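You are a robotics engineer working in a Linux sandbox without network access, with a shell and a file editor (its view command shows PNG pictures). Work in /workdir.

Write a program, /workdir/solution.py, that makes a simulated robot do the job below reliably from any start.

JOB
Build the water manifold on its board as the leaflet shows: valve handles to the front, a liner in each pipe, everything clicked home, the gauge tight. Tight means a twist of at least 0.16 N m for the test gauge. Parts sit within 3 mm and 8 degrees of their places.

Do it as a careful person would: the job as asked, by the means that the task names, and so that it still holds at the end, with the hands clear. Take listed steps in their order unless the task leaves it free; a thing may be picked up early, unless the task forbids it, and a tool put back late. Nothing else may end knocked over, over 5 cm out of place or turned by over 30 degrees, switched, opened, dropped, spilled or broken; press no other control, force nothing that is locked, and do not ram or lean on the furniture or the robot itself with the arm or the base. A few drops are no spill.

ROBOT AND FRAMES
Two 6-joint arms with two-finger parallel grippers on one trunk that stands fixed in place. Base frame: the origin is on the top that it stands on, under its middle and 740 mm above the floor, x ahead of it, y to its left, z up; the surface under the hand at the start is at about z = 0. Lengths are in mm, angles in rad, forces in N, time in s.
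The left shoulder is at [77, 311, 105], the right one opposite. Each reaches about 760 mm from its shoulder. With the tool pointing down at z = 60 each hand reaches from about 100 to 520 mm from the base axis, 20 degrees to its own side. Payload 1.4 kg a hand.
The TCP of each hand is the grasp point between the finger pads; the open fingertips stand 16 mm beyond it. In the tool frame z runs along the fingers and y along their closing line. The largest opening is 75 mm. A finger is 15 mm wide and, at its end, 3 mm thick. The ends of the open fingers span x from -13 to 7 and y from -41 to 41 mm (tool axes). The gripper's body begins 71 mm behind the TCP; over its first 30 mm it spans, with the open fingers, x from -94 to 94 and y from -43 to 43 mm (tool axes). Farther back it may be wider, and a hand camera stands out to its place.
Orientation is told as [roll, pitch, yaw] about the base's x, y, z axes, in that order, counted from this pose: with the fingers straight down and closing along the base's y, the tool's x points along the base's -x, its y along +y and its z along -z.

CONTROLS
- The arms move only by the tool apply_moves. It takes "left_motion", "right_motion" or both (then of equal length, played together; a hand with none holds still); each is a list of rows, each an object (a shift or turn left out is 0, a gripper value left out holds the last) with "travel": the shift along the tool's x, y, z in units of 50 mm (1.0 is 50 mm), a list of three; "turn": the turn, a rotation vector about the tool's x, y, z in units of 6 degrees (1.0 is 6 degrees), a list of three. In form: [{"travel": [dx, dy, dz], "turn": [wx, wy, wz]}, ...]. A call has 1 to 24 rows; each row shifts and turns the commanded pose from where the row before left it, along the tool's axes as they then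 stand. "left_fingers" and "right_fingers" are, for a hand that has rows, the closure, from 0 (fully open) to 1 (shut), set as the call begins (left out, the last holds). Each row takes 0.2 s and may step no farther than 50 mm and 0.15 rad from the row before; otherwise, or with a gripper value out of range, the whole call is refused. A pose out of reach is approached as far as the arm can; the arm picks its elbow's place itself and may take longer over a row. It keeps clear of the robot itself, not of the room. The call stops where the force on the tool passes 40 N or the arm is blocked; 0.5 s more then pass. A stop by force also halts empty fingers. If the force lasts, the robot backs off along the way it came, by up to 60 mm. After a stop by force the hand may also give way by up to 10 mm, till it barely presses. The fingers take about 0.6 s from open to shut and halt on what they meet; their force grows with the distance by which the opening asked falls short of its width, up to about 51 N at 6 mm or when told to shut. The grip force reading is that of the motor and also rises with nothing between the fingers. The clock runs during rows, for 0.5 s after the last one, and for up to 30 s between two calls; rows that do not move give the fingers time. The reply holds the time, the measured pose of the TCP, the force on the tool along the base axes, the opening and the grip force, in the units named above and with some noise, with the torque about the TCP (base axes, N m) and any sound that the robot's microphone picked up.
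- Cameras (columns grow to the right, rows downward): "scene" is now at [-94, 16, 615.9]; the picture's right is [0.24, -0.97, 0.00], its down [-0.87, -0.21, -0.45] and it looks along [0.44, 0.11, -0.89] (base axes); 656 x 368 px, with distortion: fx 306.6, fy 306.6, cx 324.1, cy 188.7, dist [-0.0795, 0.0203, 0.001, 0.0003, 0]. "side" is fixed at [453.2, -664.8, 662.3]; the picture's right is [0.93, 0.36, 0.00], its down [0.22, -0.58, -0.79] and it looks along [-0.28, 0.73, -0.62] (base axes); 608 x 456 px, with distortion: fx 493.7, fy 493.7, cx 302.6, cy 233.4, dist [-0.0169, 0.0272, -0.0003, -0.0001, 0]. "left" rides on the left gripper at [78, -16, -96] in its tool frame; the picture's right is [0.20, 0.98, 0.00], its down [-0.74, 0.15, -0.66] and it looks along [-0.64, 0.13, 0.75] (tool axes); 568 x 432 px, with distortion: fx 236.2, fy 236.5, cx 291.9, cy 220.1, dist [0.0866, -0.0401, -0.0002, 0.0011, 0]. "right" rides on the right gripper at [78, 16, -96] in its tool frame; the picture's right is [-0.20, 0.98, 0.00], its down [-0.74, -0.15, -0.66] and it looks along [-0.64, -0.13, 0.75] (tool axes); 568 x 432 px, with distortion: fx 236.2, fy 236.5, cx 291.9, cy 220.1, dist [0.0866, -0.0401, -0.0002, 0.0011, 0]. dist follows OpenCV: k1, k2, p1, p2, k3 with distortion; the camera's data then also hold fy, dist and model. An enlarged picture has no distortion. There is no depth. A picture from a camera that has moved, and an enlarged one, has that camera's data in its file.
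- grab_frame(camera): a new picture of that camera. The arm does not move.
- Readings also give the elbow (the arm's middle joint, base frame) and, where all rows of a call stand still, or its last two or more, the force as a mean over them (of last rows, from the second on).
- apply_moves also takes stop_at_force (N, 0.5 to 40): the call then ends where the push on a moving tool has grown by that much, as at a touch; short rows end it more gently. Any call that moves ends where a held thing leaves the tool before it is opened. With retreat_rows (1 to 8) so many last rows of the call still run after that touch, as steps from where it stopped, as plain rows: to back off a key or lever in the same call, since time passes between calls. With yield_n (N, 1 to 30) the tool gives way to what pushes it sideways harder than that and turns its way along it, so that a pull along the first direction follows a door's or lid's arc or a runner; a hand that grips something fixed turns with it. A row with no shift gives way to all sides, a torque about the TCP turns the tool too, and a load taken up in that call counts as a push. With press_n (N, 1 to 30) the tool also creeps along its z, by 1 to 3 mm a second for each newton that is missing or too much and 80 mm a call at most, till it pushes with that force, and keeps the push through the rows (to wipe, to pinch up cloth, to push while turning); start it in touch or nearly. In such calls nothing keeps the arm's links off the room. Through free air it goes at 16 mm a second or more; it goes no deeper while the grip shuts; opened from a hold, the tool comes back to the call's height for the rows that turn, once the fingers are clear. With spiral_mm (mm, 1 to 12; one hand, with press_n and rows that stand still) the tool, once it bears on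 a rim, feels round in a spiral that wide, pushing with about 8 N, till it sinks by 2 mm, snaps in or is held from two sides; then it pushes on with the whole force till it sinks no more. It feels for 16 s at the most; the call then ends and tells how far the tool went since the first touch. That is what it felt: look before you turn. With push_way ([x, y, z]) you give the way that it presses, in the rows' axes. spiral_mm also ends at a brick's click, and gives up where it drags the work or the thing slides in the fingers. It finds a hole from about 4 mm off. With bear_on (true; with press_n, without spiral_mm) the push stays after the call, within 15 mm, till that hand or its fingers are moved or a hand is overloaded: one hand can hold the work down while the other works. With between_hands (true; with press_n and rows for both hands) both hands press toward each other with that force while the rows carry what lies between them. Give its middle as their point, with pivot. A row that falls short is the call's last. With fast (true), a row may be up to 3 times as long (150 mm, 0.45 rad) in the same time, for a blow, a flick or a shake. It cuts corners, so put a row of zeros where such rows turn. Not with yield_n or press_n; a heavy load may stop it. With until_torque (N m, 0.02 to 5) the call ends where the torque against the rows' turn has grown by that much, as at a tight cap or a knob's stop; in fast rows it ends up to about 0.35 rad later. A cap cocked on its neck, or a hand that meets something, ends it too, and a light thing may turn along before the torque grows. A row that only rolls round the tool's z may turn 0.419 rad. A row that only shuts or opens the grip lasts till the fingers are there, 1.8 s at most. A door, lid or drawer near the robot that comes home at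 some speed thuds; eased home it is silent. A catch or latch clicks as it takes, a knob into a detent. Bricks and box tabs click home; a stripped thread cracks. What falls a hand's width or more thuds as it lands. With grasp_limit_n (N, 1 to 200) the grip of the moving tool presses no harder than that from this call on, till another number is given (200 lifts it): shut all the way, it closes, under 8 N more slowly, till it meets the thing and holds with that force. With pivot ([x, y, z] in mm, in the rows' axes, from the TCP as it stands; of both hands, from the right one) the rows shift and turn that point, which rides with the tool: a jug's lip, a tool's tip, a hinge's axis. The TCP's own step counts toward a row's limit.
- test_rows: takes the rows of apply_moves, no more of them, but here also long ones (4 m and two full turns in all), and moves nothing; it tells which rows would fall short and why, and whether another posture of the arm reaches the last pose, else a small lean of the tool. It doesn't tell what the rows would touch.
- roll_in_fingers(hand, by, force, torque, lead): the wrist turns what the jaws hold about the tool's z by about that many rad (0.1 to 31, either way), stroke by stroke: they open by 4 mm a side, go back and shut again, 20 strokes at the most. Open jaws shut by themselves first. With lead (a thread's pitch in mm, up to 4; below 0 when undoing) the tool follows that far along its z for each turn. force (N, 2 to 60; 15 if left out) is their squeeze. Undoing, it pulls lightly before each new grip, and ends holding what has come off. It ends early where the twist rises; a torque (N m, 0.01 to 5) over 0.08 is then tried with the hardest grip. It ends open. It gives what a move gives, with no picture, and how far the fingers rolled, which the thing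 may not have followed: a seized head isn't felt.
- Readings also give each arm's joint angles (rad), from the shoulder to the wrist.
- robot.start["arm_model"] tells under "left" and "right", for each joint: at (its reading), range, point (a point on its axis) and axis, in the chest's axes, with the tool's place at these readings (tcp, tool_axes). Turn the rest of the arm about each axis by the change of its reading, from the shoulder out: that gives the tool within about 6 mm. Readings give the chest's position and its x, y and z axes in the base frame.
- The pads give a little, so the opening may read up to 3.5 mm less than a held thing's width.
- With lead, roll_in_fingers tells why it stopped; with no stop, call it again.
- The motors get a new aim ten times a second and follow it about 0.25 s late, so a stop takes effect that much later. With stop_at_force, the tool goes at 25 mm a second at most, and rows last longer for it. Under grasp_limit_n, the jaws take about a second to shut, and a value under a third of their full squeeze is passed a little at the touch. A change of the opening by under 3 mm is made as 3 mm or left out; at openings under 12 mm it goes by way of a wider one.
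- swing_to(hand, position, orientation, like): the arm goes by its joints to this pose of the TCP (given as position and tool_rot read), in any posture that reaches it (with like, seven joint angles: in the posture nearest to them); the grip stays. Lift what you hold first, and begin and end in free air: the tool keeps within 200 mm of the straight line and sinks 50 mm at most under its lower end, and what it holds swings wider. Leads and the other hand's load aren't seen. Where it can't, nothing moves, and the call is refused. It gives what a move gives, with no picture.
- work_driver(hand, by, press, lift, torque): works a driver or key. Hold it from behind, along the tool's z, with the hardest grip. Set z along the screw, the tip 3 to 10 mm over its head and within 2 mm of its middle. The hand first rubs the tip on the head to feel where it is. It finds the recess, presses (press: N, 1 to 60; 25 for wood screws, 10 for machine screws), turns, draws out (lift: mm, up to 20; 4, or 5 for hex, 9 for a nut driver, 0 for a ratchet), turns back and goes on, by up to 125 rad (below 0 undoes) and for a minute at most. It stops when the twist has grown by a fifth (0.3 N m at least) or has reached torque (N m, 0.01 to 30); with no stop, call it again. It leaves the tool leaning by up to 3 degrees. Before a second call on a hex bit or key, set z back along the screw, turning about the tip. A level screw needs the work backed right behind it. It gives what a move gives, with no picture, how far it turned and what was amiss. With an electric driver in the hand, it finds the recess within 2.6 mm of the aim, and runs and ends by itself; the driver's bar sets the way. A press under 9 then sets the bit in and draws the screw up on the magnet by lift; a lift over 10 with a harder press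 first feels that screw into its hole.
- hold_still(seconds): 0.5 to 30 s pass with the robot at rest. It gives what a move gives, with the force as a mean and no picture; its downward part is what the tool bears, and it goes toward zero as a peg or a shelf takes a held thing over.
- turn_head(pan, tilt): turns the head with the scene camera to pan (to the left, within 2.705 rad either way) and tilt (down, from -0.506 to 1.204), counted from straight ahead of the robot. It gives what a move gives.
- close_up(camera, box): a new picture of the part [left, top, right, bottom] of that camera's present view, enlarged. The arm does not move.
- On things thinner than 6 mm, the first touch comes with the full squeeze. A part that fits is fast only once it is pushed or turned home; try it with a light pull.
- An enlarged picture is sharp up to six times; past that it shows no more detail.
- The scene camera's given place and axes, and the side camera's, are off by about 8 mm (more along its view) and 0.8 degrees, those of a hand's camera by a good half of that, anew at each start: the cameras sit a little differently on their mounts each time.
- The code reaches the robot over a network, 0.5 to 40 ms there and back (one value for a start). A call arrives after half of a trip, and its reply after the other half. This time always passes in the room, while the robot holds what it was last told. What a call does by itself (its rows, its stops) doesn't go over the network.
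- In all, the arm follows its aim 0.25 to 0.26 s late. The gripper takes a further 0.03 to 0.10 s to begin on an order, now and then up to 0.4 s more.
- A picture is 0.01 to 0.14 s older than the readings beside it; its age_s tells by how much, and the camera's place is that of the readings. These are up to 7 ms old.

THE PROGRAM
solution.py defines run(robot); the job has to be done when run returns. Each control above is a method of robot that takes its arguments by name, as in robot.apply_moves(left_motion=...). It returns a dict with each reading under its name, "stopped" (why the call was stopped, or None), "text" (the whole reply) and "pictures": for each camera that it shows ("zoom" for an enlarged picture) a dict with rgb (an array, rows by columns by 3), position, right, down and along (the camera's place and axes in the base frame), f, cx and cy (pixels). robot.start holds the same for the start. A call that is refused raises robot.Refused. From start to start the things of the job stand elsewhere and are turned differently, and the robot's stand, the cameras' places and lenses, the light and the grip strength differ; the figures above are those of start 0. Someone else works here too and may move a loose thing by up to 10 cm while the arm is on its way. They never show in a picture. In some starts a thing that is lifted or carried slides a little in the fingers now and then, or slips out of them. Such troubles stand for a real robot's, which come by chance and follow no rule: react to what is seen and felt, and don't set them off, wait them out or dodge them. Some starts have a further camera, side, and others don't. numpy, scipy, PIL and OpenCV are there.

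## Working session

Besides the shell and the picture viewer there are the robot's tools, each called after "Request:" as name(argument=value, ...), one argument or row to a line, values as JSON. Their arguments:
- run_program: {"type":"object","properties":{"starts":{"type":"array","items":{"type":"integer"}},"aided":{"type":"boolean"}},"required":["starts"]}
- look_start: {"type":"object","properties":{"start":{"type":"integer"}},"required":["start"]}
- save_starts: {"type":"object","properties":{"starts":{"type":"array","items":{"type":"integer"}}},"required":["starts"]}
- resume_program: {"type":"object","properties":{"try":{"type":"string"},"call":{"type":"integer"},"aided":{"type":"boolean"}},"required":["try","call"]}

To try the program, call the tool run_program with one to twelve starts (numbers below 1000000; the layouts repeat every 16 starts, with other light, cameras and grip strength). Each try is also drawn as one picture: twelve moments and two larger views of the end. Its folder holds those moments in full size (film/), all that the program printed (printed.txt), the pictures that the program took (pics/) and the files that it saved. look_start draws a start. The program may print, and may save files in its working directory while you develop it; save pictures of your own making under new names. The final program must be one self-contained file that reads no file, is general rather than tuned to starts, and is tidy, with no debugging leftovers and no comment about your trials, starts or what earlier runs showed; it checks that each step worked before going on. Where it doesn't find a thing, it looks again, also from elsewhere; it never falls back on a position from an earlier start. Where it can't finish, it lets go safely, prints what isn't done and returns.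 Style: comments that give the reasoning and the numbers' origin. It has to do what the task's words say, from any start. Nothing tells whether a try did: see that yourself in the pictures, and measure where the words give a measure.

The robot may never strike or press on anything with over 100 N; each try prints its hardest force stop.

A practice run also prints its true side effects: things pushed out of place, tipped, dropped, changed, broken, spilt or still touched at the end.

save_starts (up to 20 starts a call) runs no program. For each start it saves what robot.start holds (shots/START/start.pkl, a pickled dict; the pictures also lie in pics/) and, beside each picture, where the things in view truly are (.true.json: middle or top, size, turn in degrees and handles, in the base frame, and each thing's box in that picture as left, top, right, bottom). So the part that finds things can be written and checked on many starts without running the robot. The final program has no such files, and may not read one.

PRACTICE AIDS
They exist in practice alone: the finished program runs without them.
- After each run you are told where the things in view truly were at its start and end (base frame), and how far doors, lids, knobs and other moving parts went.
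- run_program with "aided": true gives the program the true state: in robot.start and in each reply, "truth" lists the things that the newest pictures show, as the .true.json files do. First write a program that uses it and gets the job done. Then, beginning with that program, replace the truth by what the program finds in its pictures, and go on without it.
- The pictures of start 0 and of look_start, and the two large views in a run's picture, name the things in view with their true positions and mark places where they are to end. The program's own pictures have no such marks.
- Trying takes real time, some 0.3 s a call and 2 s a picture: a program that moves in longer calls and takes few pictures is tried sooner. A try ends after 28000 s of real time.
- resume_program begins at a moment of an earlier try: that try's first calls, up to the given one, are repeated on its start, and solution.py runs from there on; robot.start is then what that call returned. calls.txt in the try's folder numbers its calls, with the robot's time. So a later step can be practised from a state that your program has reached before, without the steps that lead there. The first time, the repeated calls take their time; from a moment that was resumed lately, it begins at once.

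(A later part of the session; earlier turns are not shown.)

View /workdir/tmp_a.png

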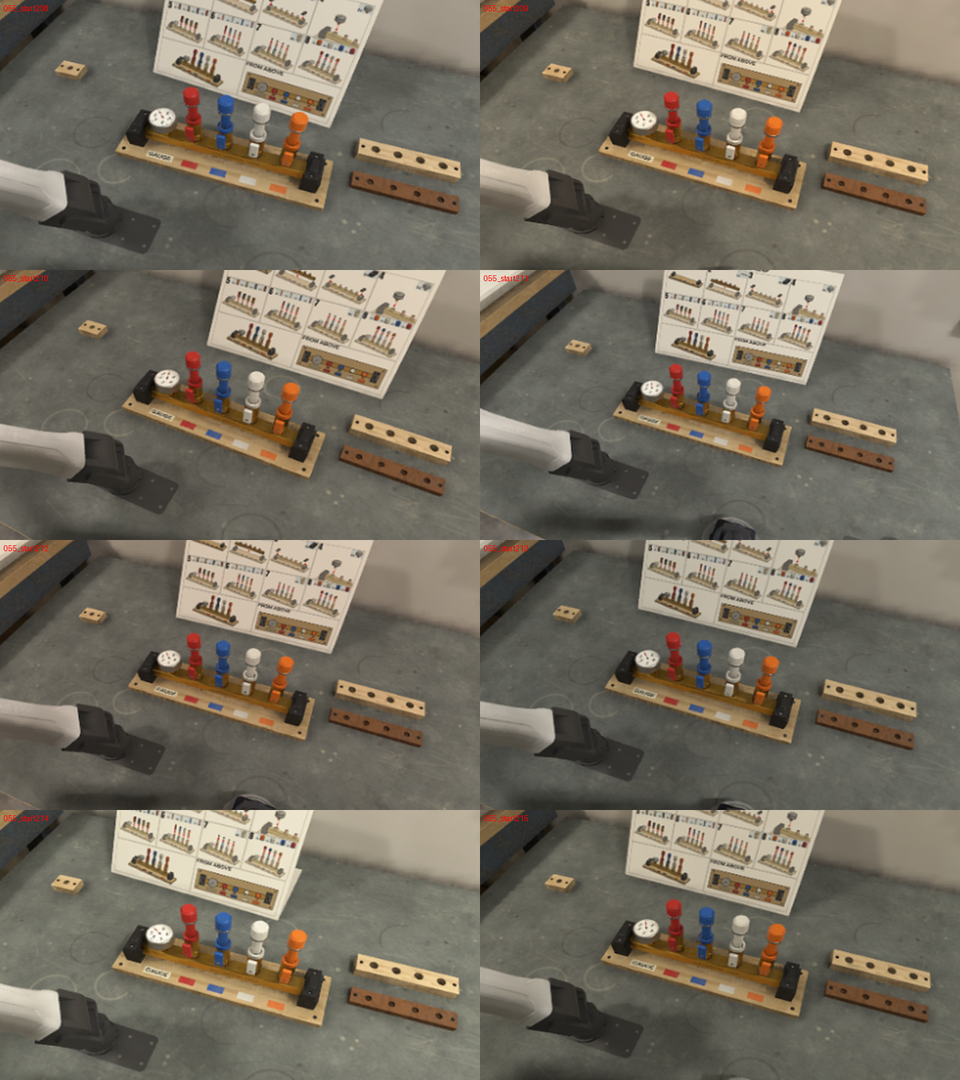

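```bash
cd /workdir && cmp solution.py clean_054.py && wc solution.py && ls runs | tail -20 && cat runs/055_start210/printed.txt && ls runs/055_start210 && ls runs/055_start210/pics | wc -l && cat mk.sh res.sh
```

```text
  2566  16660 137432 solution.py
052_start171
052_start174
052_start175
053_start170
054_start200
054_start201
054_start202
054_start203
054_start204
054_start205
054_start206
054_start207
055_start208
055_start209
055_start210
055_start211
055_start212
055_start213
055_start214
055_start215
Trying again: the bar does not enter its seat.
Trying again: the bar does not enter its seat.
Trying again: the bar does not enter its seat.
Trying again: the bar does not enter its seat.
Trying again: the gauge does not enter its seat.
Trying again: the gauge does not enter its seat.
The manifold is built.
calls.txt
film
film.png
pics
printed.txt
solution.py
552
#!/bin/bash
# mk.sh [dev file]: builds solution.py; with a dev file the harness is appended
cd /workdir; if [ -n "$1" ]; then cat src/*.py dev/harness.py dev/$1.py > solution.py; else cat src/*.py | grep -v "match.samples, match.hit" > solution.py; fi; python3 -m py_compile solution.py
#!/bin/bash
# res.sh dev run call [extra python]: builds a solution that resumes from a checkpoint
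cd /workdir; ls runs/$2*/state_$(printf %03d $3).pkl >/dev/null || exit 1; ./mk.sh $1; echo "RESUME='$(ls -d /workdir/runs/$2* | head -1)/state_$(printf %03d $3).pkl'; $4" >> solution.py; grep -n "^ *[0-9]" runs/$2*/calls.txt | tail -1 | cut -c1-100
```

```bash
cd /workdir && wc -l src/*.py && grep -n "def \|^class " src/i_job.py
```

```text
   262 src/a_geo.py
   242 src/b_models.py
    90 src/c_kin.py
   503 src/d_see.py
   138 src/e_room.py
   190 src/f_rig.py
   473 src/g_find.py
   273 src/h_plan.py
   396 src/i_job.py
  2567 total
12:def steps():
25:class Job:
26:    def __init__(self, robot):
38:    def use(self, hand):
44:    def holds(self, name):
47:    def held(self, name):
51:    def seat(self):
54:    def over(self, name, rise):
60:    def offset(self, name):
65:    def foot(self, name):
70:    def height(self, name):
74:    def approach(self, name, parent, seat):
97:    def take(self, name, parent, seat, above):
130:    def sight(self, name, close=None):
138:    def keep_aim(self, name):
144:    def bring(self, name, rise):
152:    def enter(self, name):
175:    def lower(self, name):
183:    def let_go(self, name):
199:    def set_down(self, name):
207:    def screw(self):
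220:        def turn(start, end, push=0.0):
226:        def regrip(angle, squeeze):
249:    def is_home(self, name):
257:    def check(self, name):
265:    def advance(self, name, parent, seat, misses):
295:    def back_off(self, name):
311:    def mark_slip(self, name, parent, seat):
317:    def fit(self, name, parent, seat):
335:    def push_home(self, name):
349:    def do_step(self, parts):
368:    def build(self):
373:    def give_up(self):
378:    def calmly(self, action, *arguments):
387:def run(robot):
```

```bash
cd /workdir && cat src/i_job.py
```

```text
# ---------------------------------------------------------------------------------------------
# The job
# ---------------------------------------------------------------------------------------------

BAR_WEIGHT = 6.5
SNAPS = ('clamp', 'valve', 'pipe', 'cap')
SMALL = ('pipe', 'liner', 'cap')    # these are aimed by enlarged pictures


def steps():
    """The leaflet's steps: each part, the thing it sits on, and its pose there."""
    yield 'bar', 'board', shift(z=CRADLE_FLOOR)
    yield 'first clamp', 'board', shift(0, PIN_Y, CRADLE_TOP)
    yield 'second clamp', 'board', shift(0, -PIN_Y, CRADLE_TOP)
    yield 'gauge', 'bar', shift(0, PORT_Y, PORT_TOP - GRIPS['gauge'].depth)
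    for colour in OUTLETS:
        yield colour + ' valve', 'bar', shift(0, STUB_Y[colour], STUB_TOP - GRIPS['valve'].depth)
    for kind, under, top in (('pipe', 'valve', 66), ('liner', 'pipe', 83.8), ('cap', 'pipe', 85.3)):
        for colour in OUTLETS:
            yield f'{colour} {kind}', f'{colour} {under}', shift(z=top - GRIPS[kind].depth)


class Job:
    def __init__(self, robot):
        self.rig = Rig(robot)
        self.world = self.rig.world
        self.finder, self.planner = Finder(self.rig), Planner(self.world)
        self.hand = None    # the one at work; the other is parked
        self.move = None    # of the part in hand
        self.origin = None  # the parent and the pose from which that was taken
        # A computation that fails on an odd picture is met like any other mishap: by backing off and looking again.
        self.troubles = Trouble, robot.Refused, ValueError, LookupError, cv2.error
        self.done = []
        self.fast = set()   # the parts that were heard to snap home, and the gauge once tight

    def use(self, hand):
        for other in SIDE:
            if other != hand:
                self.rig.park(other)
        self.hand = hand

    def holds(self, name):
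        return self.world.things[name].parent in SIDE

    def held(self, name):
        """A held part's pose in the tool."""
        return inverse(self.world.pose(self.hand)) @ self.world.pose(name)

    def seat(self):
        return self.world.pose(self.move.parent) @ self.move.seat

    def over(self, name, rise):
        """The tool's pose that has the held part so high over its seat."""
        held = self.held(name)
        left = tilt_in_fingers(held, self.move.grasp) * (1 - self.move.share)
        return self.world.pose(self.move.parent) @ shift(z=rise) @ self.move.seat @ inverse(held @ nudge(left))

    def offset(self, name):
        """Where a part is thought to be, against its seat."""
        pose = inverse(self.world.pose(self.move.parent)) @ self.world.pose(name)
        return np.r_[pose[:3, 3] - self.move.seat[:3, 3], as_six(inverse(self.move.seat) @ pose)[3:]]

    def foot(self, name):
        """The lowest corners of a held part, in the tool."""
        corners = self.world.things[name].shape.corners()
        return carry(self.held(name), corners[corners[:, 2] < 2])

    def height(self, name):
        """How high the highest point of a held part's foot is over its seat."""
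        return carry(inverse(self.seat()) @ self.world.pose(self.hand), self.foot(name))[:, 2].max()

    def approach(self, name, parent, seat):
        """Brings a hand over a part, and returns that pose once the part is seen right under it."""
        world, rig = self.world, self.rig
        seen = False
        for _ in range(8):
            if not self.finder.known(name):
                self.use(None)
                self.finder.look_again(name)
                seen = False
            move = self.move = self.planner.plan(name, parent, seat, self.hand, seen)
            pose = world.pose(name)
            above = self.planner.raised(move.hand, pose @ move.grasp, self.planner.rises(name, pose, pose @ move.grasp)[0])
            off = as_six(inverse(world.pose(move.hand)) @ above)
            if seen and move.hand == self.hand and length(off[:3]) < 30 and length(off[3:]) < 0.45:
                return above
            self.use(move.hand)
            self.planner.failed.append((name, move.hand, above))    # unless the hand gets there and sees the part
            rig.travel(move.hand, posture(move.hand, above), move.width + move.spare)
            seen = self.finder.spot(move.hand, name, seen)
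            if seen:
                self.planner.failed.pop()
        raise Trouble(f'the {name} cannot be made out')

    def take(self, name, parent, seat, above):
        """Closes a hand on a part, and lifts it unless it stands in its seat already."""
        world, rig, grip = self.world, self.rig, GRIPS[kind_of(name)]
        hand, pose, seated = self.hand, world.pose(name), world.things[name].parent == parent
        tool = pose @ self.move.grasp
        self.origin = world.things[name].parent, inverse(world.pose(world.things[name].parent)) @ pose
        if abs(world.opening[hand] - self.move.width - self.move.spare) > 4:
            rig.set_fingers(hand, self.move.width + self.move.spare)
        self.planner.failed.append((name, hand, tool))      # unless the fingers close on it
        rig.steer(hand, above, 25)
        rig.steer(hand, self.planner.lifted(hand, tool, 15), 20)
        miss = rig.servo(hand, tool, 0.7 if kind_of(name) == 'liner' or self.move.spare < SPARE else 1.8, pace=10)
        if length(miss[0]) > 6 or abs(rig.set_fingers(hand, 0) - self.move.width) > 3.8:
            self.finder.astray.add(name)
            raise Trouble(f'the fingers did not close on the {name}')
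        self.planner.failed.clear()
        self.finder.end_hunt(name)
        self.finder.astray.discard(name)
        # The flat fingers square the part up and centre it; only its place in their plane stays.
        off = as_six(inverse(world.pose(hand)) @ tool) * [1, 0, 1, 0, 1, 0]
        world.put(name, hand, nudge(off) @ inverse(self.move.grasp), (0, 0, 0, 0, 0, 0.12 * (kind_of(name) == 'valve')))
        self.finder.loosen(name, 1.5)
        if seated and self.move.parent == parent:
            if len(grip.alike) > 1:
                turn = heading(inverse(world.pose(parent) @ seat) @ pose)
                step = 2 * np.pi / len(grip.alike)
                self.move = self.move._replace(seat=seat @ spin(2, step * round(turn / step)))
            return self.sight(name)
        rig.weight[hand] = BAR_WEIGHT * (name == 'bar')
        rig.steer(hand, self.planner.lifted(hand, tool, 25), 12)
        rig.servo(hand, self.planner.raised(hand, tool, self.planner.rises(name, pose, tool)[1]), 6, pace=25)
        self.finder.held(self.finder.close_up(hand, name, 15) if kind_of(name) in SMALL else rig.view(hand), name)

    def sight(self, name, close=None):
        """Looks at the held part and its seat; failing that, in the other enlargement."""
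        close = kind_of(name) in SMALL if close is None else close
        self.finder.shake(self.move.parent)
        seen = self.finder.sight(self.hand, name, close) or self.finder.sight(self.hand, name, not close)
        if not seen and self.move.parent != 'table':
            raise Trouble(f'the {name} or its seat cannot be made out')

    def keep_aim(self, name):
        aimed = self.planner.aim(name, self.move, (0,))
        if not aimed:
            raise Trouble(f'the {name} has shifted in the fingers')
        self.move = aimed

    def bring(self, name, rise):
        """Carries the held part over its seat, with room to spare should it slide, and looks at both."""
        load = self.world.things[name].shape, self.held(name)
        above = self.planner.raised(self.hand, self.over(name, rise), HOVER)
        self.rig.travel(self.hand, self.rig.reach(self.hand, above), load=load)
        self.sight(name, False)
        self.keep_aim(name)

    def enter(self, name):
        """Gets the held part's foot into its seat. Where it lands on the rim, it is lifted and aimed anew."""
        rig, hand, mouth = self.rig, self.hand, GRIPS[kind_of(name)].depth
        # A miss that the pictures do not show lies along the line of sight, and is searched for there.
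        way = unit((self.seat() - self.world.pose(hand + ' camera'))[:3, 3] * [1, 1, 0])
        for aside in shift(*np.outer(way, [0, 0, 1.3, -1.3, 2.6, -2.6, 3.9, 0])):
            rig.servo(hand, aside @ self.over(name, mouth + 5), 1.5, self.foot(name))
            self.sight(name)
            if kind_of(name) in SMALL:
                self.finder.cross_check(name)
            self.keep_aim(name)
            rig.servo(hand, aside @ self.over(name, mouth + 2.5), 0.6, self.foot(name))
            for rise in (mouth - 3, mouth - 8):
                rig.steer(hand, aside @ self.over(name, rise), 4, free=False)
            if name == 'bar':
                # The cradles' end walls have no lead-in: an end that lands on one is slid off it.
                for along in (0, 4, -4, 0):
                    rig.steer(hand, shift(*along * self.seat()[:3, 1]) @ self.over(name, 14), 4, free=False)
            self.sight(name)
            if self.height(name) < mouth - (4.5 if name == 'bar' else 2.5):
                return
        raise Trouble(f'the {name} does not enter its seat')

    def lower(self, name):
        """Lowers the held part till it is home or holds the hand up. A liner falls the rest of the way."""
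        lowest = 6 if kind_of(name) == 'liner' and self.move.parent != 'table' else -4
        for rise in np.arange(self.offset(name)[2] - 7, lowest - 5, -7):
            self.rig.steer(self.hand, self.over(name, max(rise, lowest)), 4, free=False)
            if self.offset(name)[2] > rise + 5:
                break

    def let_go(self, name):
        """Opens the fingers with the arm slack, and draws the hand up and clear."""
        world, rig, hand, kind = self.world, self.rig, self.hand, kind_of(name)
        rig.weight[hand] = 0.0
        rig.play(hand, [rig.lead(hand, world.q[hand], 0.5)] * 2)
        proud = kind in SNAPS and name not in self.fast and self.move.parent != 'table'
        world.put(name, self.move.parent, self.move.seat @ shift(z=proud * max(0, self.offset(name)[2])),
                  (0.4, 0.4, 2, 0.008, 0.008, 0.1 * (kind == 'valve')))
        for touched in (name, name, self.move.parent):
            self.finder.shake(touched)
        rig.set_fingers(hand, self.move.width + 12)
        top = carry(world.pose(name), world.things[name].shape.corners())[:, 2].max()
        tool = world.pose(hand)
        rig.steer(hand, shift(z=12) @ tool, 8)
        rig.steer(hand, self.planner.raised(hand, tool, max(top, Room.LOOSE_TOP) + 30 - tool[2, 3]), 20)

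    def set_down(self, name):
        self.bring(name, 15)
        self.lower(name)
        self.let_go(name)
        self.world.doubt(self.world.things[name].slot, (2, 2, 0, 0, 0, 0))
        if name not in self.finder.LOOSE or lean(self.move.seat) > 0.1:     # it may roll, or fall off its narrow foot
            self.finder.astray.add(name)

    def screw(self):
        """Screws the gauge in, stroke by stroke, and tightens it."""
        world, rig, hand = self.world, self.rig, self.hand
        seat, upright = self.seat(), grasps(GRIPS['gauge'])[list(PITCHES).index(0)]
        tools = seat @ shift(z=2) @ upright
        free = np.isfinite(self.planner.seating(Room(world, hand, ['gauge', *SIDE]), 'gauge', seat @ upright))
        # A stroke goes clockwise over the longest run of headings that the arm has room for.
        joined = free & np.roll(free, 1) & (abs(np.diff(posture(hand, tools)[np.arange(-1, len(tools)), 5])) < 1)
        runs = [np.argmin(np.roll(joined, -1 - i)[::-1]) for i in range(len(tools))]
        first, stroke = tools[np.argmax(runs)], max(runs) * 15 * DEG
        if stroke < 0.5:
            raise Trouble('there is no room to turn the gauge')

        def turn(start, end, push=0.0):
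            """Turns the tool clockwise about the port. Returns the twist, by the lag of the wrist's roll."""
            angles = np.linspace(start, end, int(abs(end - start) / 0.13) + 2)[1:]
            lag = rig.follow(hand, seat @ spin(2, -angles) @ inverse(seat) @ first, push)
            return SIDE[hand] * lag[5] * STIFFNESS[5] / 1000

        def regrip(angle, squeeze):
            rig.set_fingers(hand, GRIPS['gauge'].width + 12)
            turn(angle, 0)
            rig.servo(hand, first, 1.5)
            if abs(rig.set_fingers(hand, 0, squeeze) - GRIPS['gauge'].width) > 4:
                raise Trouble('the gauge is out of its port')

        world.put('gauge', 'bar', self.move.seat, (0.3, 0.3, 0.5, 0.008, 0.008, 0))
        angle = (heading(first) - heading(world.pose(hand)) + 0.2) % (2 * np.pi) - 0.2
        # The thread has four turns. A grip of 8 N slips at about 0.25 N m, which ends the free run
        # gently; one of 20 N slips at about 0.55 N m, well over the twist asked for and friction.
        for _ in range(int(6 * 2 * np.pi / stroke) + 3):
            regrip(angle, 8)
            angle = stroke
            if turn(0, stroke, 2) > 0.15:
                regrip(angle, 20)
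                twists = []
                for angle in np.arange(0.1, 0.51, 0.1):
                    twists.append(turn(angle - 0.1, angle))
                if max(twists) > 0.35:
                    return self.fast.add('gauge')
        raise Trouble('the gauge does not get tight')

    def is_home(self, name):
        """Judges a part that has just been looked at. Half the allowed turn leaves room for the look's own error."""
        if self.world.things[name].parent != self.move.parent or self.move.parent == 'table':
            return False
        if kind_of(name) in ('bar', 'liner'):   # the clamps and the caps only snap home with these right down
            return abs(self.offset(name)[2]) < 4
        return name in self.fast and (kind_of(name) != 'valve' or abs(self.offset(name)[5]) < 4 * DEG)

    def check(self, name):
        """Looks at a part that was let go. Tells whether it is home."""
        view = self.finder.close_up(self.hand, name, 10, 30) if kind_of(name) in SMALL else self.rig.view(self.hand)
        if name in self.finder.settle(view, self.finder.in_sight(view, name)) or name in self.fast:
            return self.is_home(name)
        self.finder.astray.add(name)
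        return False

    def advance(self, name, parent, seat, misses):
        """Takes a part on by one move, from wherever it is. Tells whether it is then home."""
        kind = kind_of(name)
        if not self.holds(name):
            above = self.approach(name, parent, seat)
            if self.is_home(name):
                return True
            self.take(name, parent, seat, above)
        snaps = self.rig.snaps
        carried = self.move.parent == 'table' or self.height(name) > GRIPS[kind].depth or length(self.offset(name)[:2]) > 8
        if carried:
            aimed = misses < 2 and self.move.seat is not None and self.planner.aim(name, self.move, GRIPS[kind].alike)
            self.move = aimed or self.planner.rest(name, self.move)
            if self.move.parent == 'table':
                self.set_down(name)
                return False
            self.bring(name, GRIPS[kind].depth)
            self.enter(name)
        if name == 'gauge':
            self.screw()
        else:
            self.lower(name)
            # A hand that leans far would push askew, so it first takes the part anew in its seat.
            if kind in SNAPS and name not in self.fast and not (carried and lean(self.move.grasp) < 143 * DEG):
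                self.rig.press(self.hand, self.over(name, 0), snaps)
            if self.rig.snaps > snaps:
                self.fast.add(name)
        self.let_go(name)
        return self.check(name)

    def back_off(self, name):
        """After a failure the hand goes straight up till it is clear, with the part if it holds it."""
        world, rig, hand = self.world, self.rig, self.hand
        if self.holds(name) and name in self.fast:
            return self.let_go(name)
        load = (world.things[name].shape, self.held(name)) if self.holds(name) else None
        if not load:
            rig.set_fingers(hand, max(world.opening[hand], self.move.width + self.move.spare))
        rises = np.arange(0, 130, 10)
        poses = self.planner.raised(hand, np.array([world.pose(hand)] * len(rises)), rises)
        true = posture(hand, poses)
        within = np.flatnonzero(joint_room(true) > 0)
        if len(within):
            gaps = np.minimum(*Room(world, hand).clearance(true[within], world.opening[hand], load, Room.LOOSE_TOP))
            rig.servo(hand, poses[within[np.minimum(gaps, 12).argmax()]], 4, pace=10)

    def mark_slip(self, name, parent, seat):
        """A part that has slipped is taken to be in its seat if it was over that, else where it came from."""
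        over_seat = length((inverse(self.world.pose(parent) @ seat) @ self.world.pose(self.hand))[:2, 3]) < 20
        self.world.put(name, *((parent, seat) if over_seat else self.origin), (1, 1, 1, 0.02, 0.02, 0))
        self.finder.astray.add(name)

    def fit(self, name, parent, seat):
        """Tries to get a part from where it lies to its seat. One that keeps missing is set down and taken anew."""
        misses = troubles = 0
        for _ in range(14):
            try:
                if self.advance(name, parent, seat, misses):
                    return True
                misses = 0
            except self.troubles as trouble:
                print(f'Trying again: {trouble}.')
                if isinstance(trouble, Slip):
                    self.mark_slip(name, parent, seat)
                misses, troubles = (misses + 1) * self.holds(name), troubles + 1
                self.calmly(self.back_off, name)
            if troubles > 3 and not self.holds(name):
                return False
        raise Trouble(f'the {name} could not be fitted')

    def push_home(self, name):
        """Pushes on a clamp with the shut fingers, as the gauge leaves no room to grip it."""
        world, rig = self.world, self.rig
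        hand, grasp = self.planner.pushing(name)
        self.use(hand)
        above = self.planner.raised(hand, world.pose(name) @ grasp, GRIPS['hump'].depth + HOVER)
        rig.travel(hand, rig.reach(hand, above), 1)
        world.doubt(world.things[name].slot, (0, 0, 2, 0, 0, 0))
        view = rig.view(hand)
        self.finder.settle(view, self.finder.in_sight(view, name))
        rig.servo(hand, shift(z=6) @ world.pose(name) @ grasp, 1.5)
        rig.press(hand, world.pose(name) @ grasp, rig.snaps)
        rig.steer(hand, above, 12)

    def do_step(self, parts):
        """Fits the parts of one step. One that gives trouble waits, as its neighbours may be in its way."""
        for _ in range(len(parts) + 4):
            name, parent, seat = parts.pop(0)
            if self.fit(name, parent, seat):
                self.done.append(name)
            else:
                if not parts and self.world.things[name].parent == 'table':
                    self.finder.forget(name)    # it may have been mistaken
                parts.append((name, parent, seat))
            # A sideways push on a tall part rolls the bar, which can lever a clamp off its catch.
            if self.rig.popped:
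                self.rig.popped = False
                for clamp in (part for part in self.done if kind_of(part) == 'clamp'):
                    self.calmly(self.push_home, clamp)
            if not parts:
                return
        raise Trouble(f'the {parts[0][0]} could not be fitted')

    def build(self):
        self.finder.survey()
        for _, parts in groupby(steps(), lambda step: kind_of(step[0])):
            self.do_step(list(parts))

    def give_up(self):
        for name in [name for name, _, _ in steps() if self.holds(name)]:
            self.move = self.planner.rest(name, self.move)
            self.set_down(name)

    def calmly(self, action, *arguments):
        """Does what can be done of an action that only clears up."""
        try:
            if self.hand:
                action(*arguments)
        except self.troubles as trouble:
            print(f'While clearing up: {trouble}.')


def run(robot):
    job = Job(robot)
    try:
        job.build()
    except job.troubles as trouble:
        print(f'Stopping: {trouble}.')
        job.calmly(job.give_up)
    job.calmly(job.use, None)
    left = [name for name, _, _ in steps() if name not in job.done]
    print('Not fitted: ' + ', '.join(left) + '.' if left else 'The manifold is built.')
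```

```bash
cd /workdir && cat dev/harness.py dev/x4.py && cat src/f_rig.py
```

```text
# ==== DEV HARNESS ====
import pickle, time, traceback, os
np.set_printoptions(precision=2, suppress=True, linewidth=170)
_OUT = open('out.txt', 'w'); _T0 = time.time(); _TAP = None; _JOB = None; RESUME = None; VERB = 1
import builtins
def pr(*a): builtins.print('%3d %4.0f' % (_TAP.n, _TAP.t), *a, file=_OUT, flush=True)
_USUAL = ('stops so far', 'hardest press', 'left joints allow', 'right joints allow', 't:', 'left_', 'right_', 'chest', 'head pan')
class Tap:
    def __init__(s, robot):
        global _TAP; _TAP = s
        s.r, s.start, s.Refused = robot, robot.start, robot.Refused; s.n = s.n0 = 0; s.t = 0; s.truth = {}; s.keep('start', {}, robot.start)
    def keep(s, name, k, r):
        r = dict(r); s.t = r.get('t', s.t)
        for t in r.get('truth') or []: s.truth.setdefault(t['name'], {})[s.n] = s.truth.get(t['name'], {}).get(s.n, []) + [t]
        if r.get('pictures'):
            r['pictures'] = {c: dict(p, rgb=cv2.imencode('.png', p['rgb'])[1]) for c, p in r['pictures'].items() if c != 'side'}
        with open('log.pkl', 'ab') as f: pickle.dump((name, k, r), f)
    def __getattr__(s, name):
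        if name.startswith('__'): raise AttributeError(name)
        def f(**k):
            r = getattr(s.r, name)(**k); s.n += 1; s.keep(name, k, r)
            odd = [l for l in r['text'].split('\n') if l and not l.startswith(_USUAL)]
            if odd and name not in ('grab_frame', 'close_up'): pr('>>', name, ' | '.join(odd)[:500])
            return r
        return f
_TRUE = {'bar': 'brass manifold bar', 'clamp': 'saddle clamp', 'gauge': 'test gauge', 'liner': 'pipe liner'}
def true_of(name):
    k = kind_of(name); c = name.split()[0]
    if name == 'gauge2':
        n = max(_TAP.truth['test gauge']); t = _TAP.truth['test gauge'][n][0]; return 'true@%d %s yaw %s tilt %s z %s' % (n, t['centre'], t['yaw'], t['tilt'], t['foot_top_z'])
    key = _TRUE.get(k) or {'valve': c + ' ball valve', 'pipe': c + ' pipe length'}.get(k)
    if key not in _TAP.truth or not _JOB.finder.known(name): return ''
    n = max(_TAP.truth[key]); mid = carry(_JOB.world.pose(name), _JOB.world.things[name].shape.middle()[None])[0]
    t = min(_TAP.truth[key][n], key=lambda t: length(mid - t['centre']))
    return 'true@%d %s yaw %s tilt %s z %s est %s' % (n, t['centre'], t['yaw'], t['tilt'], t['foot_top_z'], mid.round(1))
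def dump_state(job):
    w, r = job.world, job.rig
    return dict(state=w.state.copy(), cover=w.cover.copy(), things={n: (t.parent, t.pose) for n, t in w.things.items()}, slots={n: t.slot for n, t in w.things.items()}, q=dict(w.q), opening=dict(w.opening), head=w.head,
                aim=dict(r.aim), sag={h: v.copy() for h, v in r.sag.items()}, weight=dict(r.weight), table=r.table_colour, lenses={c:dict(vars(l)) for c,l in r.lenses.items()}, hand=job.hand, n=_TAP.n, i=_TAP.n - _TAP.n0)
def load_state(job, S):
    w, r = job.world, job.rig
    w.state, w.cover, w.q, w.opening, w.head = S['state'].copy(), S['cover'].copy(), dict(S['q']), dict(S['opening']), S['head']
    for n, (p, T) in S['things'].items(): w.things[n].parent, w.things[n].pose, w.things[n].slot = p, T, S['slots'][n]
    if RESUME and os.path.exists(os.path.dirname(RESUME)+'/first.pkl'): job.finder.boxes, job.finder.first_seen = pickle.load(open(os.path.dirname(RESUME)+'/first.pkl','rb')); save_first(job)
    if 'astray' in S: job.finder.astray, job.finder.stands, job.finder.empty, job.origin = S['astray']; job.finder.empty={k:[p for p in v if len(p)==3] for k,v in job.finder.empty.items()}
    r.aim, r.sag, r.weight, r.table_colour, job.hand = dict(S['aim']), dict(S['sag']), dict(S['weight']), S['table'], S['hand']
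    for c,p in pickle.load(open('/workdir/shots/0/start.pkl','rb'))['pictures'].items():
        r.lenses[c]=Lens(p)
        if c in S.get('lenses',{}): vars(r.lenses[c]).update(S['lenses'][c])
    if S.get('move'): m=list(S['move']); job.move=Move(*(m if len(m)>=7 else m[:3]+[GRIPS[kind_of(S['name'])].width]+m[3:]))
    job.done=list(S.get('done_list',())); job.fast=set(S.get('fast',())); r.stopped=set(S.get('stopped',()))
def save_first(job): pickle.dump((job.finder.boxes, job.finder.first_seen), open('first.pkl','wb'))
def checkpoint(tag, **more):
    pickle.dump(dict(dump_state(_JOB), move=_JOB.move and tuple(_JOB.move), fast=set(_JOB.fast), done_list=list(_JOB.done), stopped=set(_JOB.rig.stopped), astray=(_JOB.finder.astray,_JOB.finder.stands,_JOB.finder.empty,_JOB.origin), **more), open('state_%03d.pkl' % _TAP.n, 'wb')); pr('== checkpoint', tag)
def start_job(robot):
    global _JOB
    tap = Tap(robot)
    if RESUME: tap.start = dict(robot.start, pictures={})
    _JOB = Job(tap); S = None
    if RESUME: S = pickle.load(open(RESUME, 'rb')); load_state(_JOB, S); tap.n = tap.n0 = S['n']
    return _JOB, S
_vinit = View.__init__
def _vi(s, camera, picture, table):
    _vinit(s, camera, picture, table); s.raw = picture['rgb']; s.n = _TAP.n; s.over = None
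    if _JOB.hand:
        with open('views.pkl', 'ab') as f: pickle.dump(('before', s.n, camera, small(dump_state(_JOB))), f)
def small(S): return dict(S, cover=S['cover'].astype(np.float32))
View.__init__ = _vi
_fit = World.fit
def _f(s, view, names):
    m = _fit(s, view, names); m.view = view
    if view.camera != 'scene' or VERB > 1 or _JOB.hand:
        pr('   fit', view.camera, 'strain %.1f' % m.strain, '; '.join('%s %d/%d/%d' % (n, 100 * m.shown[n], 100 * m.edges[n], 100 * m.colour[n]) for n in names if m.shown[n] > .05))
    return m
World.fit = _f
_acc = World.accept
def _a(s, m):
    _acc(s, m); v = m.view; sc = 1.6
    if v.over is None: v.over = cv2.resize(np.ascontiguousarray(v.raw[:, :, ::-1]), None, fx=sc, fy=sc, interpolation=cv2.INTER_CUBIC)
    for p, h in zip(m.samples.pixels, m.hit): cv2.circle(v.over, tuple(int(a) for a in ((p + .5) * sc - .5) * 16), 13, (0, 255, 0) if h else (255, 0, 255), -1, cv2.LINE_AA, 4)
    cv2.imwrite('fit_%03d.jpg' % v.n, v.over)
    if _JOB.hand:
        with open('views.pkl', 'ab') as f: pickle.dump(('after', v.n, v.camera, dict(dump_state(_JOB), cover=None, names=[n for n in m.edges if m.sound(n)])), f)
World.accept = _a
_steer = Rig.steer
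def _s(s, hand, pose, *a, **k):
    r = _steer(s, hand, pose, *a, **k); T = s.world.pose(hand)
    if VERB: pr('   steer', hand[0], pose[:3, 3].round(0), 'miss', (T[:3, 3] - pose[:3, 3]).round(1), (as_six(T @ inverse(pose))[3:] * 1e3).round(0), 'sag', (s.sag[hand] * 1e3).round(0), 'F', s.reply[hand + '_force'], a[1:] or '', k or '')
    return r
Rig.steer = _s
_plan = Planner.plan
def _p(s, name, *a):
    m = _plan(s, name, *a); pr('plan', name, m.hand, '%.2f' % m.cost, 'pitch', round(180 - lean(m.grasp) / DEG), m.parent, true_of(name)); return m
Planner.plan = _p
def off(name):
    o=_JOB.offset(name); return 'off %s'%((o*[1,1,1,1e3,1e3,1e3]).round(1))
def wrapm(cls,m,after):
    f=getattr(cls,m)
    def g(s,*a,**k):
        r=f(s,*a,**k); after(r,*a); return r
    setattr(cls,m,g)
def print(*a): pr('PRINT',*a)
def hold(name):
    return 'hold %s'%((as_six(_JOB.move.grasp@_JOB.held(name))*[1,1,1,1/DEG,1/DEG,1/DEG]).round(1))
wrapm(Job,'take',lambda r,name,*a:(pr('picked',name,'width',_JOB.world.opening[_JOB.hand],hold(name)),checkpoint(name+' picked',name=name)))
wrapm(Job,'sight',lambda r,name,*c:pr('sight',off(name),hold(name),true_of(name)))
wrapm(Finder,'cross_check',lambda r,name:pr('cross',off(name),true_of(name),true_of(_JOB.move.parent)))
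wrapm(Job,'lower',lambda r,name:pr('lowered',off(name)))
wrapm(Planner,'aim',lambda r,name,m,t:(r is None or r.share<1 or not np.allclose(r.seat,m.seat)) and pr('aim',r and (r.parent,r.share,round(heading(inverse(m.seat)@r.seat)/DEG))))
wrapm(Job,'check',lambda r,name:pr('HOME' if r else 'NOT HOME',name,off(name) if _JOB.finder.known(name) else '',true_of(name)))
wrapm(Job,'fit',lambda r,name,*a:checkpoint(name+' done',name=name,done=1) if r else pr('POSTPONED',name))
wrapm(Job,'back_off',lambda r,name:checkpoint(name+' backed off',name=name))
wrapm(Finder,'survey',lambda r:(save_first(_JOB),checkpoint('survey')))
_play=Rig.play; _PRESS=[0]
def _pl(s,hand,*a,**k):
    r=_play(s,hand,*a,**k)
    if _PRESS[0]: pr('  push',s.reply[hand+'_force'],s.reply[hand+'_wrist_torque'],(s.world.pose(hand)[:3,3]-_PRESS[0][0][:3,3]).round(1))
    return r
Rig.play=_pl; _press=Rig.press
def _pr(s,hand,pose,n):
    _PRESS[0]=(pose,) if PUSHLOG else 0
    try: r=_press(s,hand,pose,n)
    finally: _PRESS[0]=0
    pr('pressed',s.snaps-n); return r
Rig.press=_pr
_tinit=Trouble.__init__
VERB=0; ALLDONE=0; LAST=20; PUSHLOG=1; HOOK=None
wrapm(Job,'push_home',lambda r,name:pr('pushed home',name))
wrapm(Finder,'look_again',lambda r,name:pr('looked again',name,_JOB.finder.known(name) and (_JOB.world.things[name].parent,_JOB.world.middle(name).round(),'tilt %d'%(lean(_JOB.world.pose(name))/DEG),'cpu %d'%time.process_time(),true_of(name))))
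wrapm(Finder,'inspect',lambda r,v,name,p:pr('inspected',name,r and (_JOB.world.things[name].parent,_JOB.world.middle(name).round(),'tilt %d'%(lean(_JOB.world.pose(name))/DEG)),'cpu %d'%time.process_time()))
_run=run; _steps=steps; _Job=Job
def run(robot):
    global Job, steps
    job,S=start_job(robot); todo=list(_steps())[:LAST]
    if S:
        job.finder.survey=lambda:None
        if 'name' in S:
            k=[t[0] for t in _steps()].index(S['name']); job.done=[t[0] for t in todo[:k] if kind_of(t[0])!=kind_of(S['name']) or t[0] in job.done or ALLDONE]+[S['name']]*('done' in S)
            todo=sorted([t for t in todo if t[0] not in job.done],key=lambda t:t[0]!=S['name'])
    steps=lambda:todo; Job=lambda robot:job
    try:
        if HOOK: HOOK(job)
        _run(robot)
    except Exception: pr(traceback.format_exc())
    pr('END cpu %.0f'%time.process_time())


# ---------------------------------------------------------------------------------------------
# Driving the arms and the cameras
# ---------------------------------------------------------------------------------------------

class Rig:
    """The robot's controls, in terms of joint postures, kept in step with the world."""
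    FRICTION = 0.0045   # rad by which a joint stays behind its aim, measured in slow sweeps

    def __init__(self, robot):
        self.robot, self.world = robot, World()
        self.reply = robot.start
        self.world.note(robot.start)
        self.aim = dict(self.world.q)                       # the posture each arm is told to have
        self.sag = {hand: np.zeros(6) for hand in SIDE}     # how far it stays from that, beyond friction
        self.weight = dict.fromkeys(SIDE, 0.0)              # of what it carries
        self.stopped = set()                                # the arms whose aim is only roughly known
        self.snaps = 0                                      # how often a part was heard to go home
        self.popped = False                                 # whether one was heard to come loose again
        # Most of each first picture is the grey table, which gives the camera's white balance.
        # The lower part of a hand's picture shows the gripper.
        self.table_colour = {camera: np.median(picture['rgb'][:260 if camera in SIDE else None].reshape(-1, 3), 0)
                             for camera, picture in robot.start['pictures'].items()}
        self.lenses = {camera: Lens(picture) for camera, picture in robot.start['pictures'].items()}

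    def call(self, control, **arguments):
        reply = getattr(self.robot, control)(**arguments)
        if 'left_position' in reply:
            self.reply = reply
            self.world.note(reply)
            heard = ' '.join(line for line in reply['text'].splitlines() if line.startswith('heard'))
            self.snaps += 'snap' in heard or 'click' in heard
            self.popped |= 'pop' in heard
            for name, thing in self.world.things.items():
                if thing.slot and thing.parent in SIDE and (
                        self.world.opening[thing.parent] < 6 or 'left the tool' in (reply['stopped'] or '')):
                    self.lose_aim(thing.parent)
                    self.weight[thing.parent], thing.parent = 0.0, None
                    raise Slip(f'the {name} slipped out of the fingers')
        return reply

    def lose_aim(self, hand):
        """After a stop, the arm is aimed at about where it is."""
        self.aim[hand], self.sag[hand] = self.world.q[hand], np.zeros(6)
        self.stopped.add(hand)

    def find_aim(self, hand):
        """Rows count from the aim, so it has to be known exactly: a swing to the present pose sets it."""
        self.stopped.discard(hand)
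        q, reply = self.world.q[hand], self.reply
        self.call('swing_to', hand=hand, position=list(reply[hand + '_position']),
                  orientation=list(reply[hand + '_tool_rot']), like=list(reply[hand + '_joint angles']))
        self.aim[hand], self.sag[hand] = q, np.zeros(6)

    def play(self, hand, postures, opening=None, **options):
        """Sends these postures as rows, split where a step is too long. Tells whether all ran."""
        if opening is not None:
            options[hand + '_fingers'] = float(np.clip(1 - opening / 75, 0, 1))
        rows, aims, last = [], [], self.aim[hand]
        for q in np.clip(postures, JOINT_LOW, JOINT_HIGH):
            step = as_six(inverse(tool_pose(hand, last)) @ tool_pose(hand, q))
            parts = int(max(length(step[:3]) / 46, length(step[3:]) / 0.142)) + 1
            for aim in np.linspace(last, q, parts + 1)[1:]:
                step = as_six(inverse(tool_pose(hand, last)) @ tool_pose(hand, aim))
                rows.append({'travel': (step[:3] / 50).tolist(), 'turn': (step[3:] / (6 * DEG)).tolist()})
                aims.append(aim)
                last = aim
        for first in range(0, len(rows), 24):
            reply = self.call('apply_moves', **{hand + '_motion': rows[first:first + 24]}, **options)
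            self.aim[hand] = aims[first:first + 24][-1]
            if reply['stopped'] or 'out of reach' in reply['text']:
                self.lose_aim(hand)
                return False
        return True

    def leg(self, hand, a, b, pace):
        """Rows for a straight joint move that eases in and out, at most `pace` mm a row."""
        poses = tool_pose(hand, np.linspace(a, b, 12))
        steps = np.array([as_six(step) for step in inverse(poses[:-1]) @ poses[1:]])
        rate = 11 * max(length(steps[:, :3]).max() / pace, length(steps[:, 3:]).max() / 0.14)
        speeds = np.r_[0.4, np.ones(max(0, int(np.ceil(rate - 0.8)))), 0.4]
        return list(a + np.outer(np.cumsum(speeds) / speeds.sum(), b - a))

    def glide(self, hand, postures, pace=44, opening=None):
        rows, last = [], self.aim[hand]
        for q in postures:
            rows += self.leg(hand, last, q, pace)
            last = q
        return self.play(hand, rows + [last], opening)

    def lead(self, hand, q, push=0.0):
        """The aim that holds a posture, with the load, and with a push straight down."""
        return q + self.sag[hand] + give(hand, self.world.true_posture(hand, q), (self.weight[hand] - push) * UP)

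    def travel(self, hand, goal, opening=None, load=None):
        """Goes round all obstacles to a true posture."""
        world = self.world
        if hand in self.stopped:
            self.find_aim(hand)
        route = Room(world, hand).route(world.true_posture(hand), goal, opening or world.opening[hand], load)
        if route is None:
            raise Trouble(f'the {hand} arm has no free way')
        self.sag[hand] = np.clip(self.sag[hand], -0.015, 0.015)
        aims = [self.lead(hand, world.read_for(hand, q)) for q in route]
        if not self.glide(hand, aims, 32 if load else 44, None if load else opening):
            raise Trouble(f'the {hand} arm was stopped on its way')

    def park(self, hand, stance=PARKED):
        if abs(self.aim[hand] - stance).max() > 0.1:
            if 'board' in self.world.frames():
                self.travel(hand, self.world.true_posture(hand, stance))
            else:
                self.glide(hand, [np.r_[yaw, RAISED] for yaw in (self.aim[hand][0], -1.9)] + [PARKED])

    def reach(self, hand, poses):
        true = posture(hand, poses)
        if np.isnan(true).any():
            raise Trouble(f'the {hand} arm does not reach there')
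        return true

    def postures(self, hand, poses):
        """The readings at which the tool truly has these poses."""
        return self.world.read_for(hand, self.reach(hand, poses))

    def follow(self, hand, poses, push=0.0):
        """Takes the tool through true poses, each joint aimed ahead by its friction. Returns their lag."""
        path = self.postures(hand, poses)
        ways = path - np.vstack([self.world.q[hand]] * 3 + [path])[:-3]
        if not self.play(hand, self.lead(hand, path, push) + self.FRICTION * np.clip(ways / 0.004, -1, 1)):
            raise Trouble(f'the {hand} arm was stopped')
        return path[-1] - self.world.q[hand]

    def steer(self, hand, pose, pace=15, free=True):
        """Moves the tool in a straight line. In free air, what it misses by is learned as sag."""
        before, start = self.world.q[hand], self.world.pose(hand)
        step = as_six(inverse(start) @ pose)
        n = int(max(length(step[:3]) / pace, length(step[3:]) / 0.1)) + 1
        shares = np.r_[np.arange(1, n), n - 0.3, n] / n if n > 1 else [1.0]
        lag = self.follow(hand, np.array([start @ nudge(step * share) for share in shares]))
        if free:
            self.sag[hand] += np.where(abs(self.world.q[hand] - before) > 0.005, 0.7, 0.3) * lag

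    def servo(self, hand, pose, within, points=np.zeros((1, 3)), pace=15):
        """Steers until these points of the tool are so near their places sideways, and nearly so in height."""
        for _ in range(5):
            self.steer(hand, pose, pace)
            miss = carry(self.world.pose(hand), points) - carry(pose, points)
            if length(miss[:, :2]).max() < within and abs(miss[:, 2]).max() < 1 + within:
                break
        return miss

    def set_fingers(self, hand, opening, squeeze=200):
        self.play(hand, [self.aim[hand]], opening, grasp_limit_n=squeeze)
        return self.world.opening[hand]

    def press(self, hand, pose, snaps):
        """Pushes down toward a pose in steps of 5 N till more snaps than so many are heard, and eases off."""
        q, push = self.postures(hand, pose), 0
        # The robot itself stops at a reading of 40 N, so the last steps are smaller.
        while self.snaps <= snaps and push < 60 and length(self.reply[hand + '_force']) < 38.5:
            step = 5 if length(self.reply[hand + '_force']) < 32 else 2
            push += step
            if not self.play(hand, [self.lead(hand, q, push - step / 2), self.lead(hand, q, push)]):
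                return
        self.play(hand, [self.lead(hand, q, rest) for rest in np.linspace(push, 1.5, 5)[1:]])

    def view(self, camera, picture=None):
        """A new picture, or the given one, ready for matching."""
        picture = picture or self.call('grab_frame', camera=camera)['pictures'][camera]
        self.world.age()
        if camera == 'scene':
            axes, _, back = np.linalg.svd(np.array([picture['right'], picture['down'], picture['along']], float).T)
            self.world.head = shift(*picture['position'])
            self.world.head[:3, :3] = axes @ back
        return View(camera, picture, self.table_colour[camera])

    def box(self, camera, points):
        """The part of a camera's view in which these points lie."""
        lens = self.lenses[camera]
        pixels = lens.pixels(carry(inverse(self.world.pose(camera + ' camera')), points))
        low, high = np.clip(pixels.min(0), 0, lens.size), np.clip(pixels.max(0), 0, lens.size)
        half = lens.size / 2 * np.clip(((high - low) / lens.size).max(), 1 / 6, 1)
        middle = np.clip((low + high) / 2, half, lens.size - half)
        return np.r_[middle - half, middle + half].tolist()

    def enlarged(self, camera, box):
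        reply = self.call('close_up', camera=camera, box=box)
        self.world.age()
        return View(camera, reply['pictures']['zoom'], self.table_colour[camera])
```

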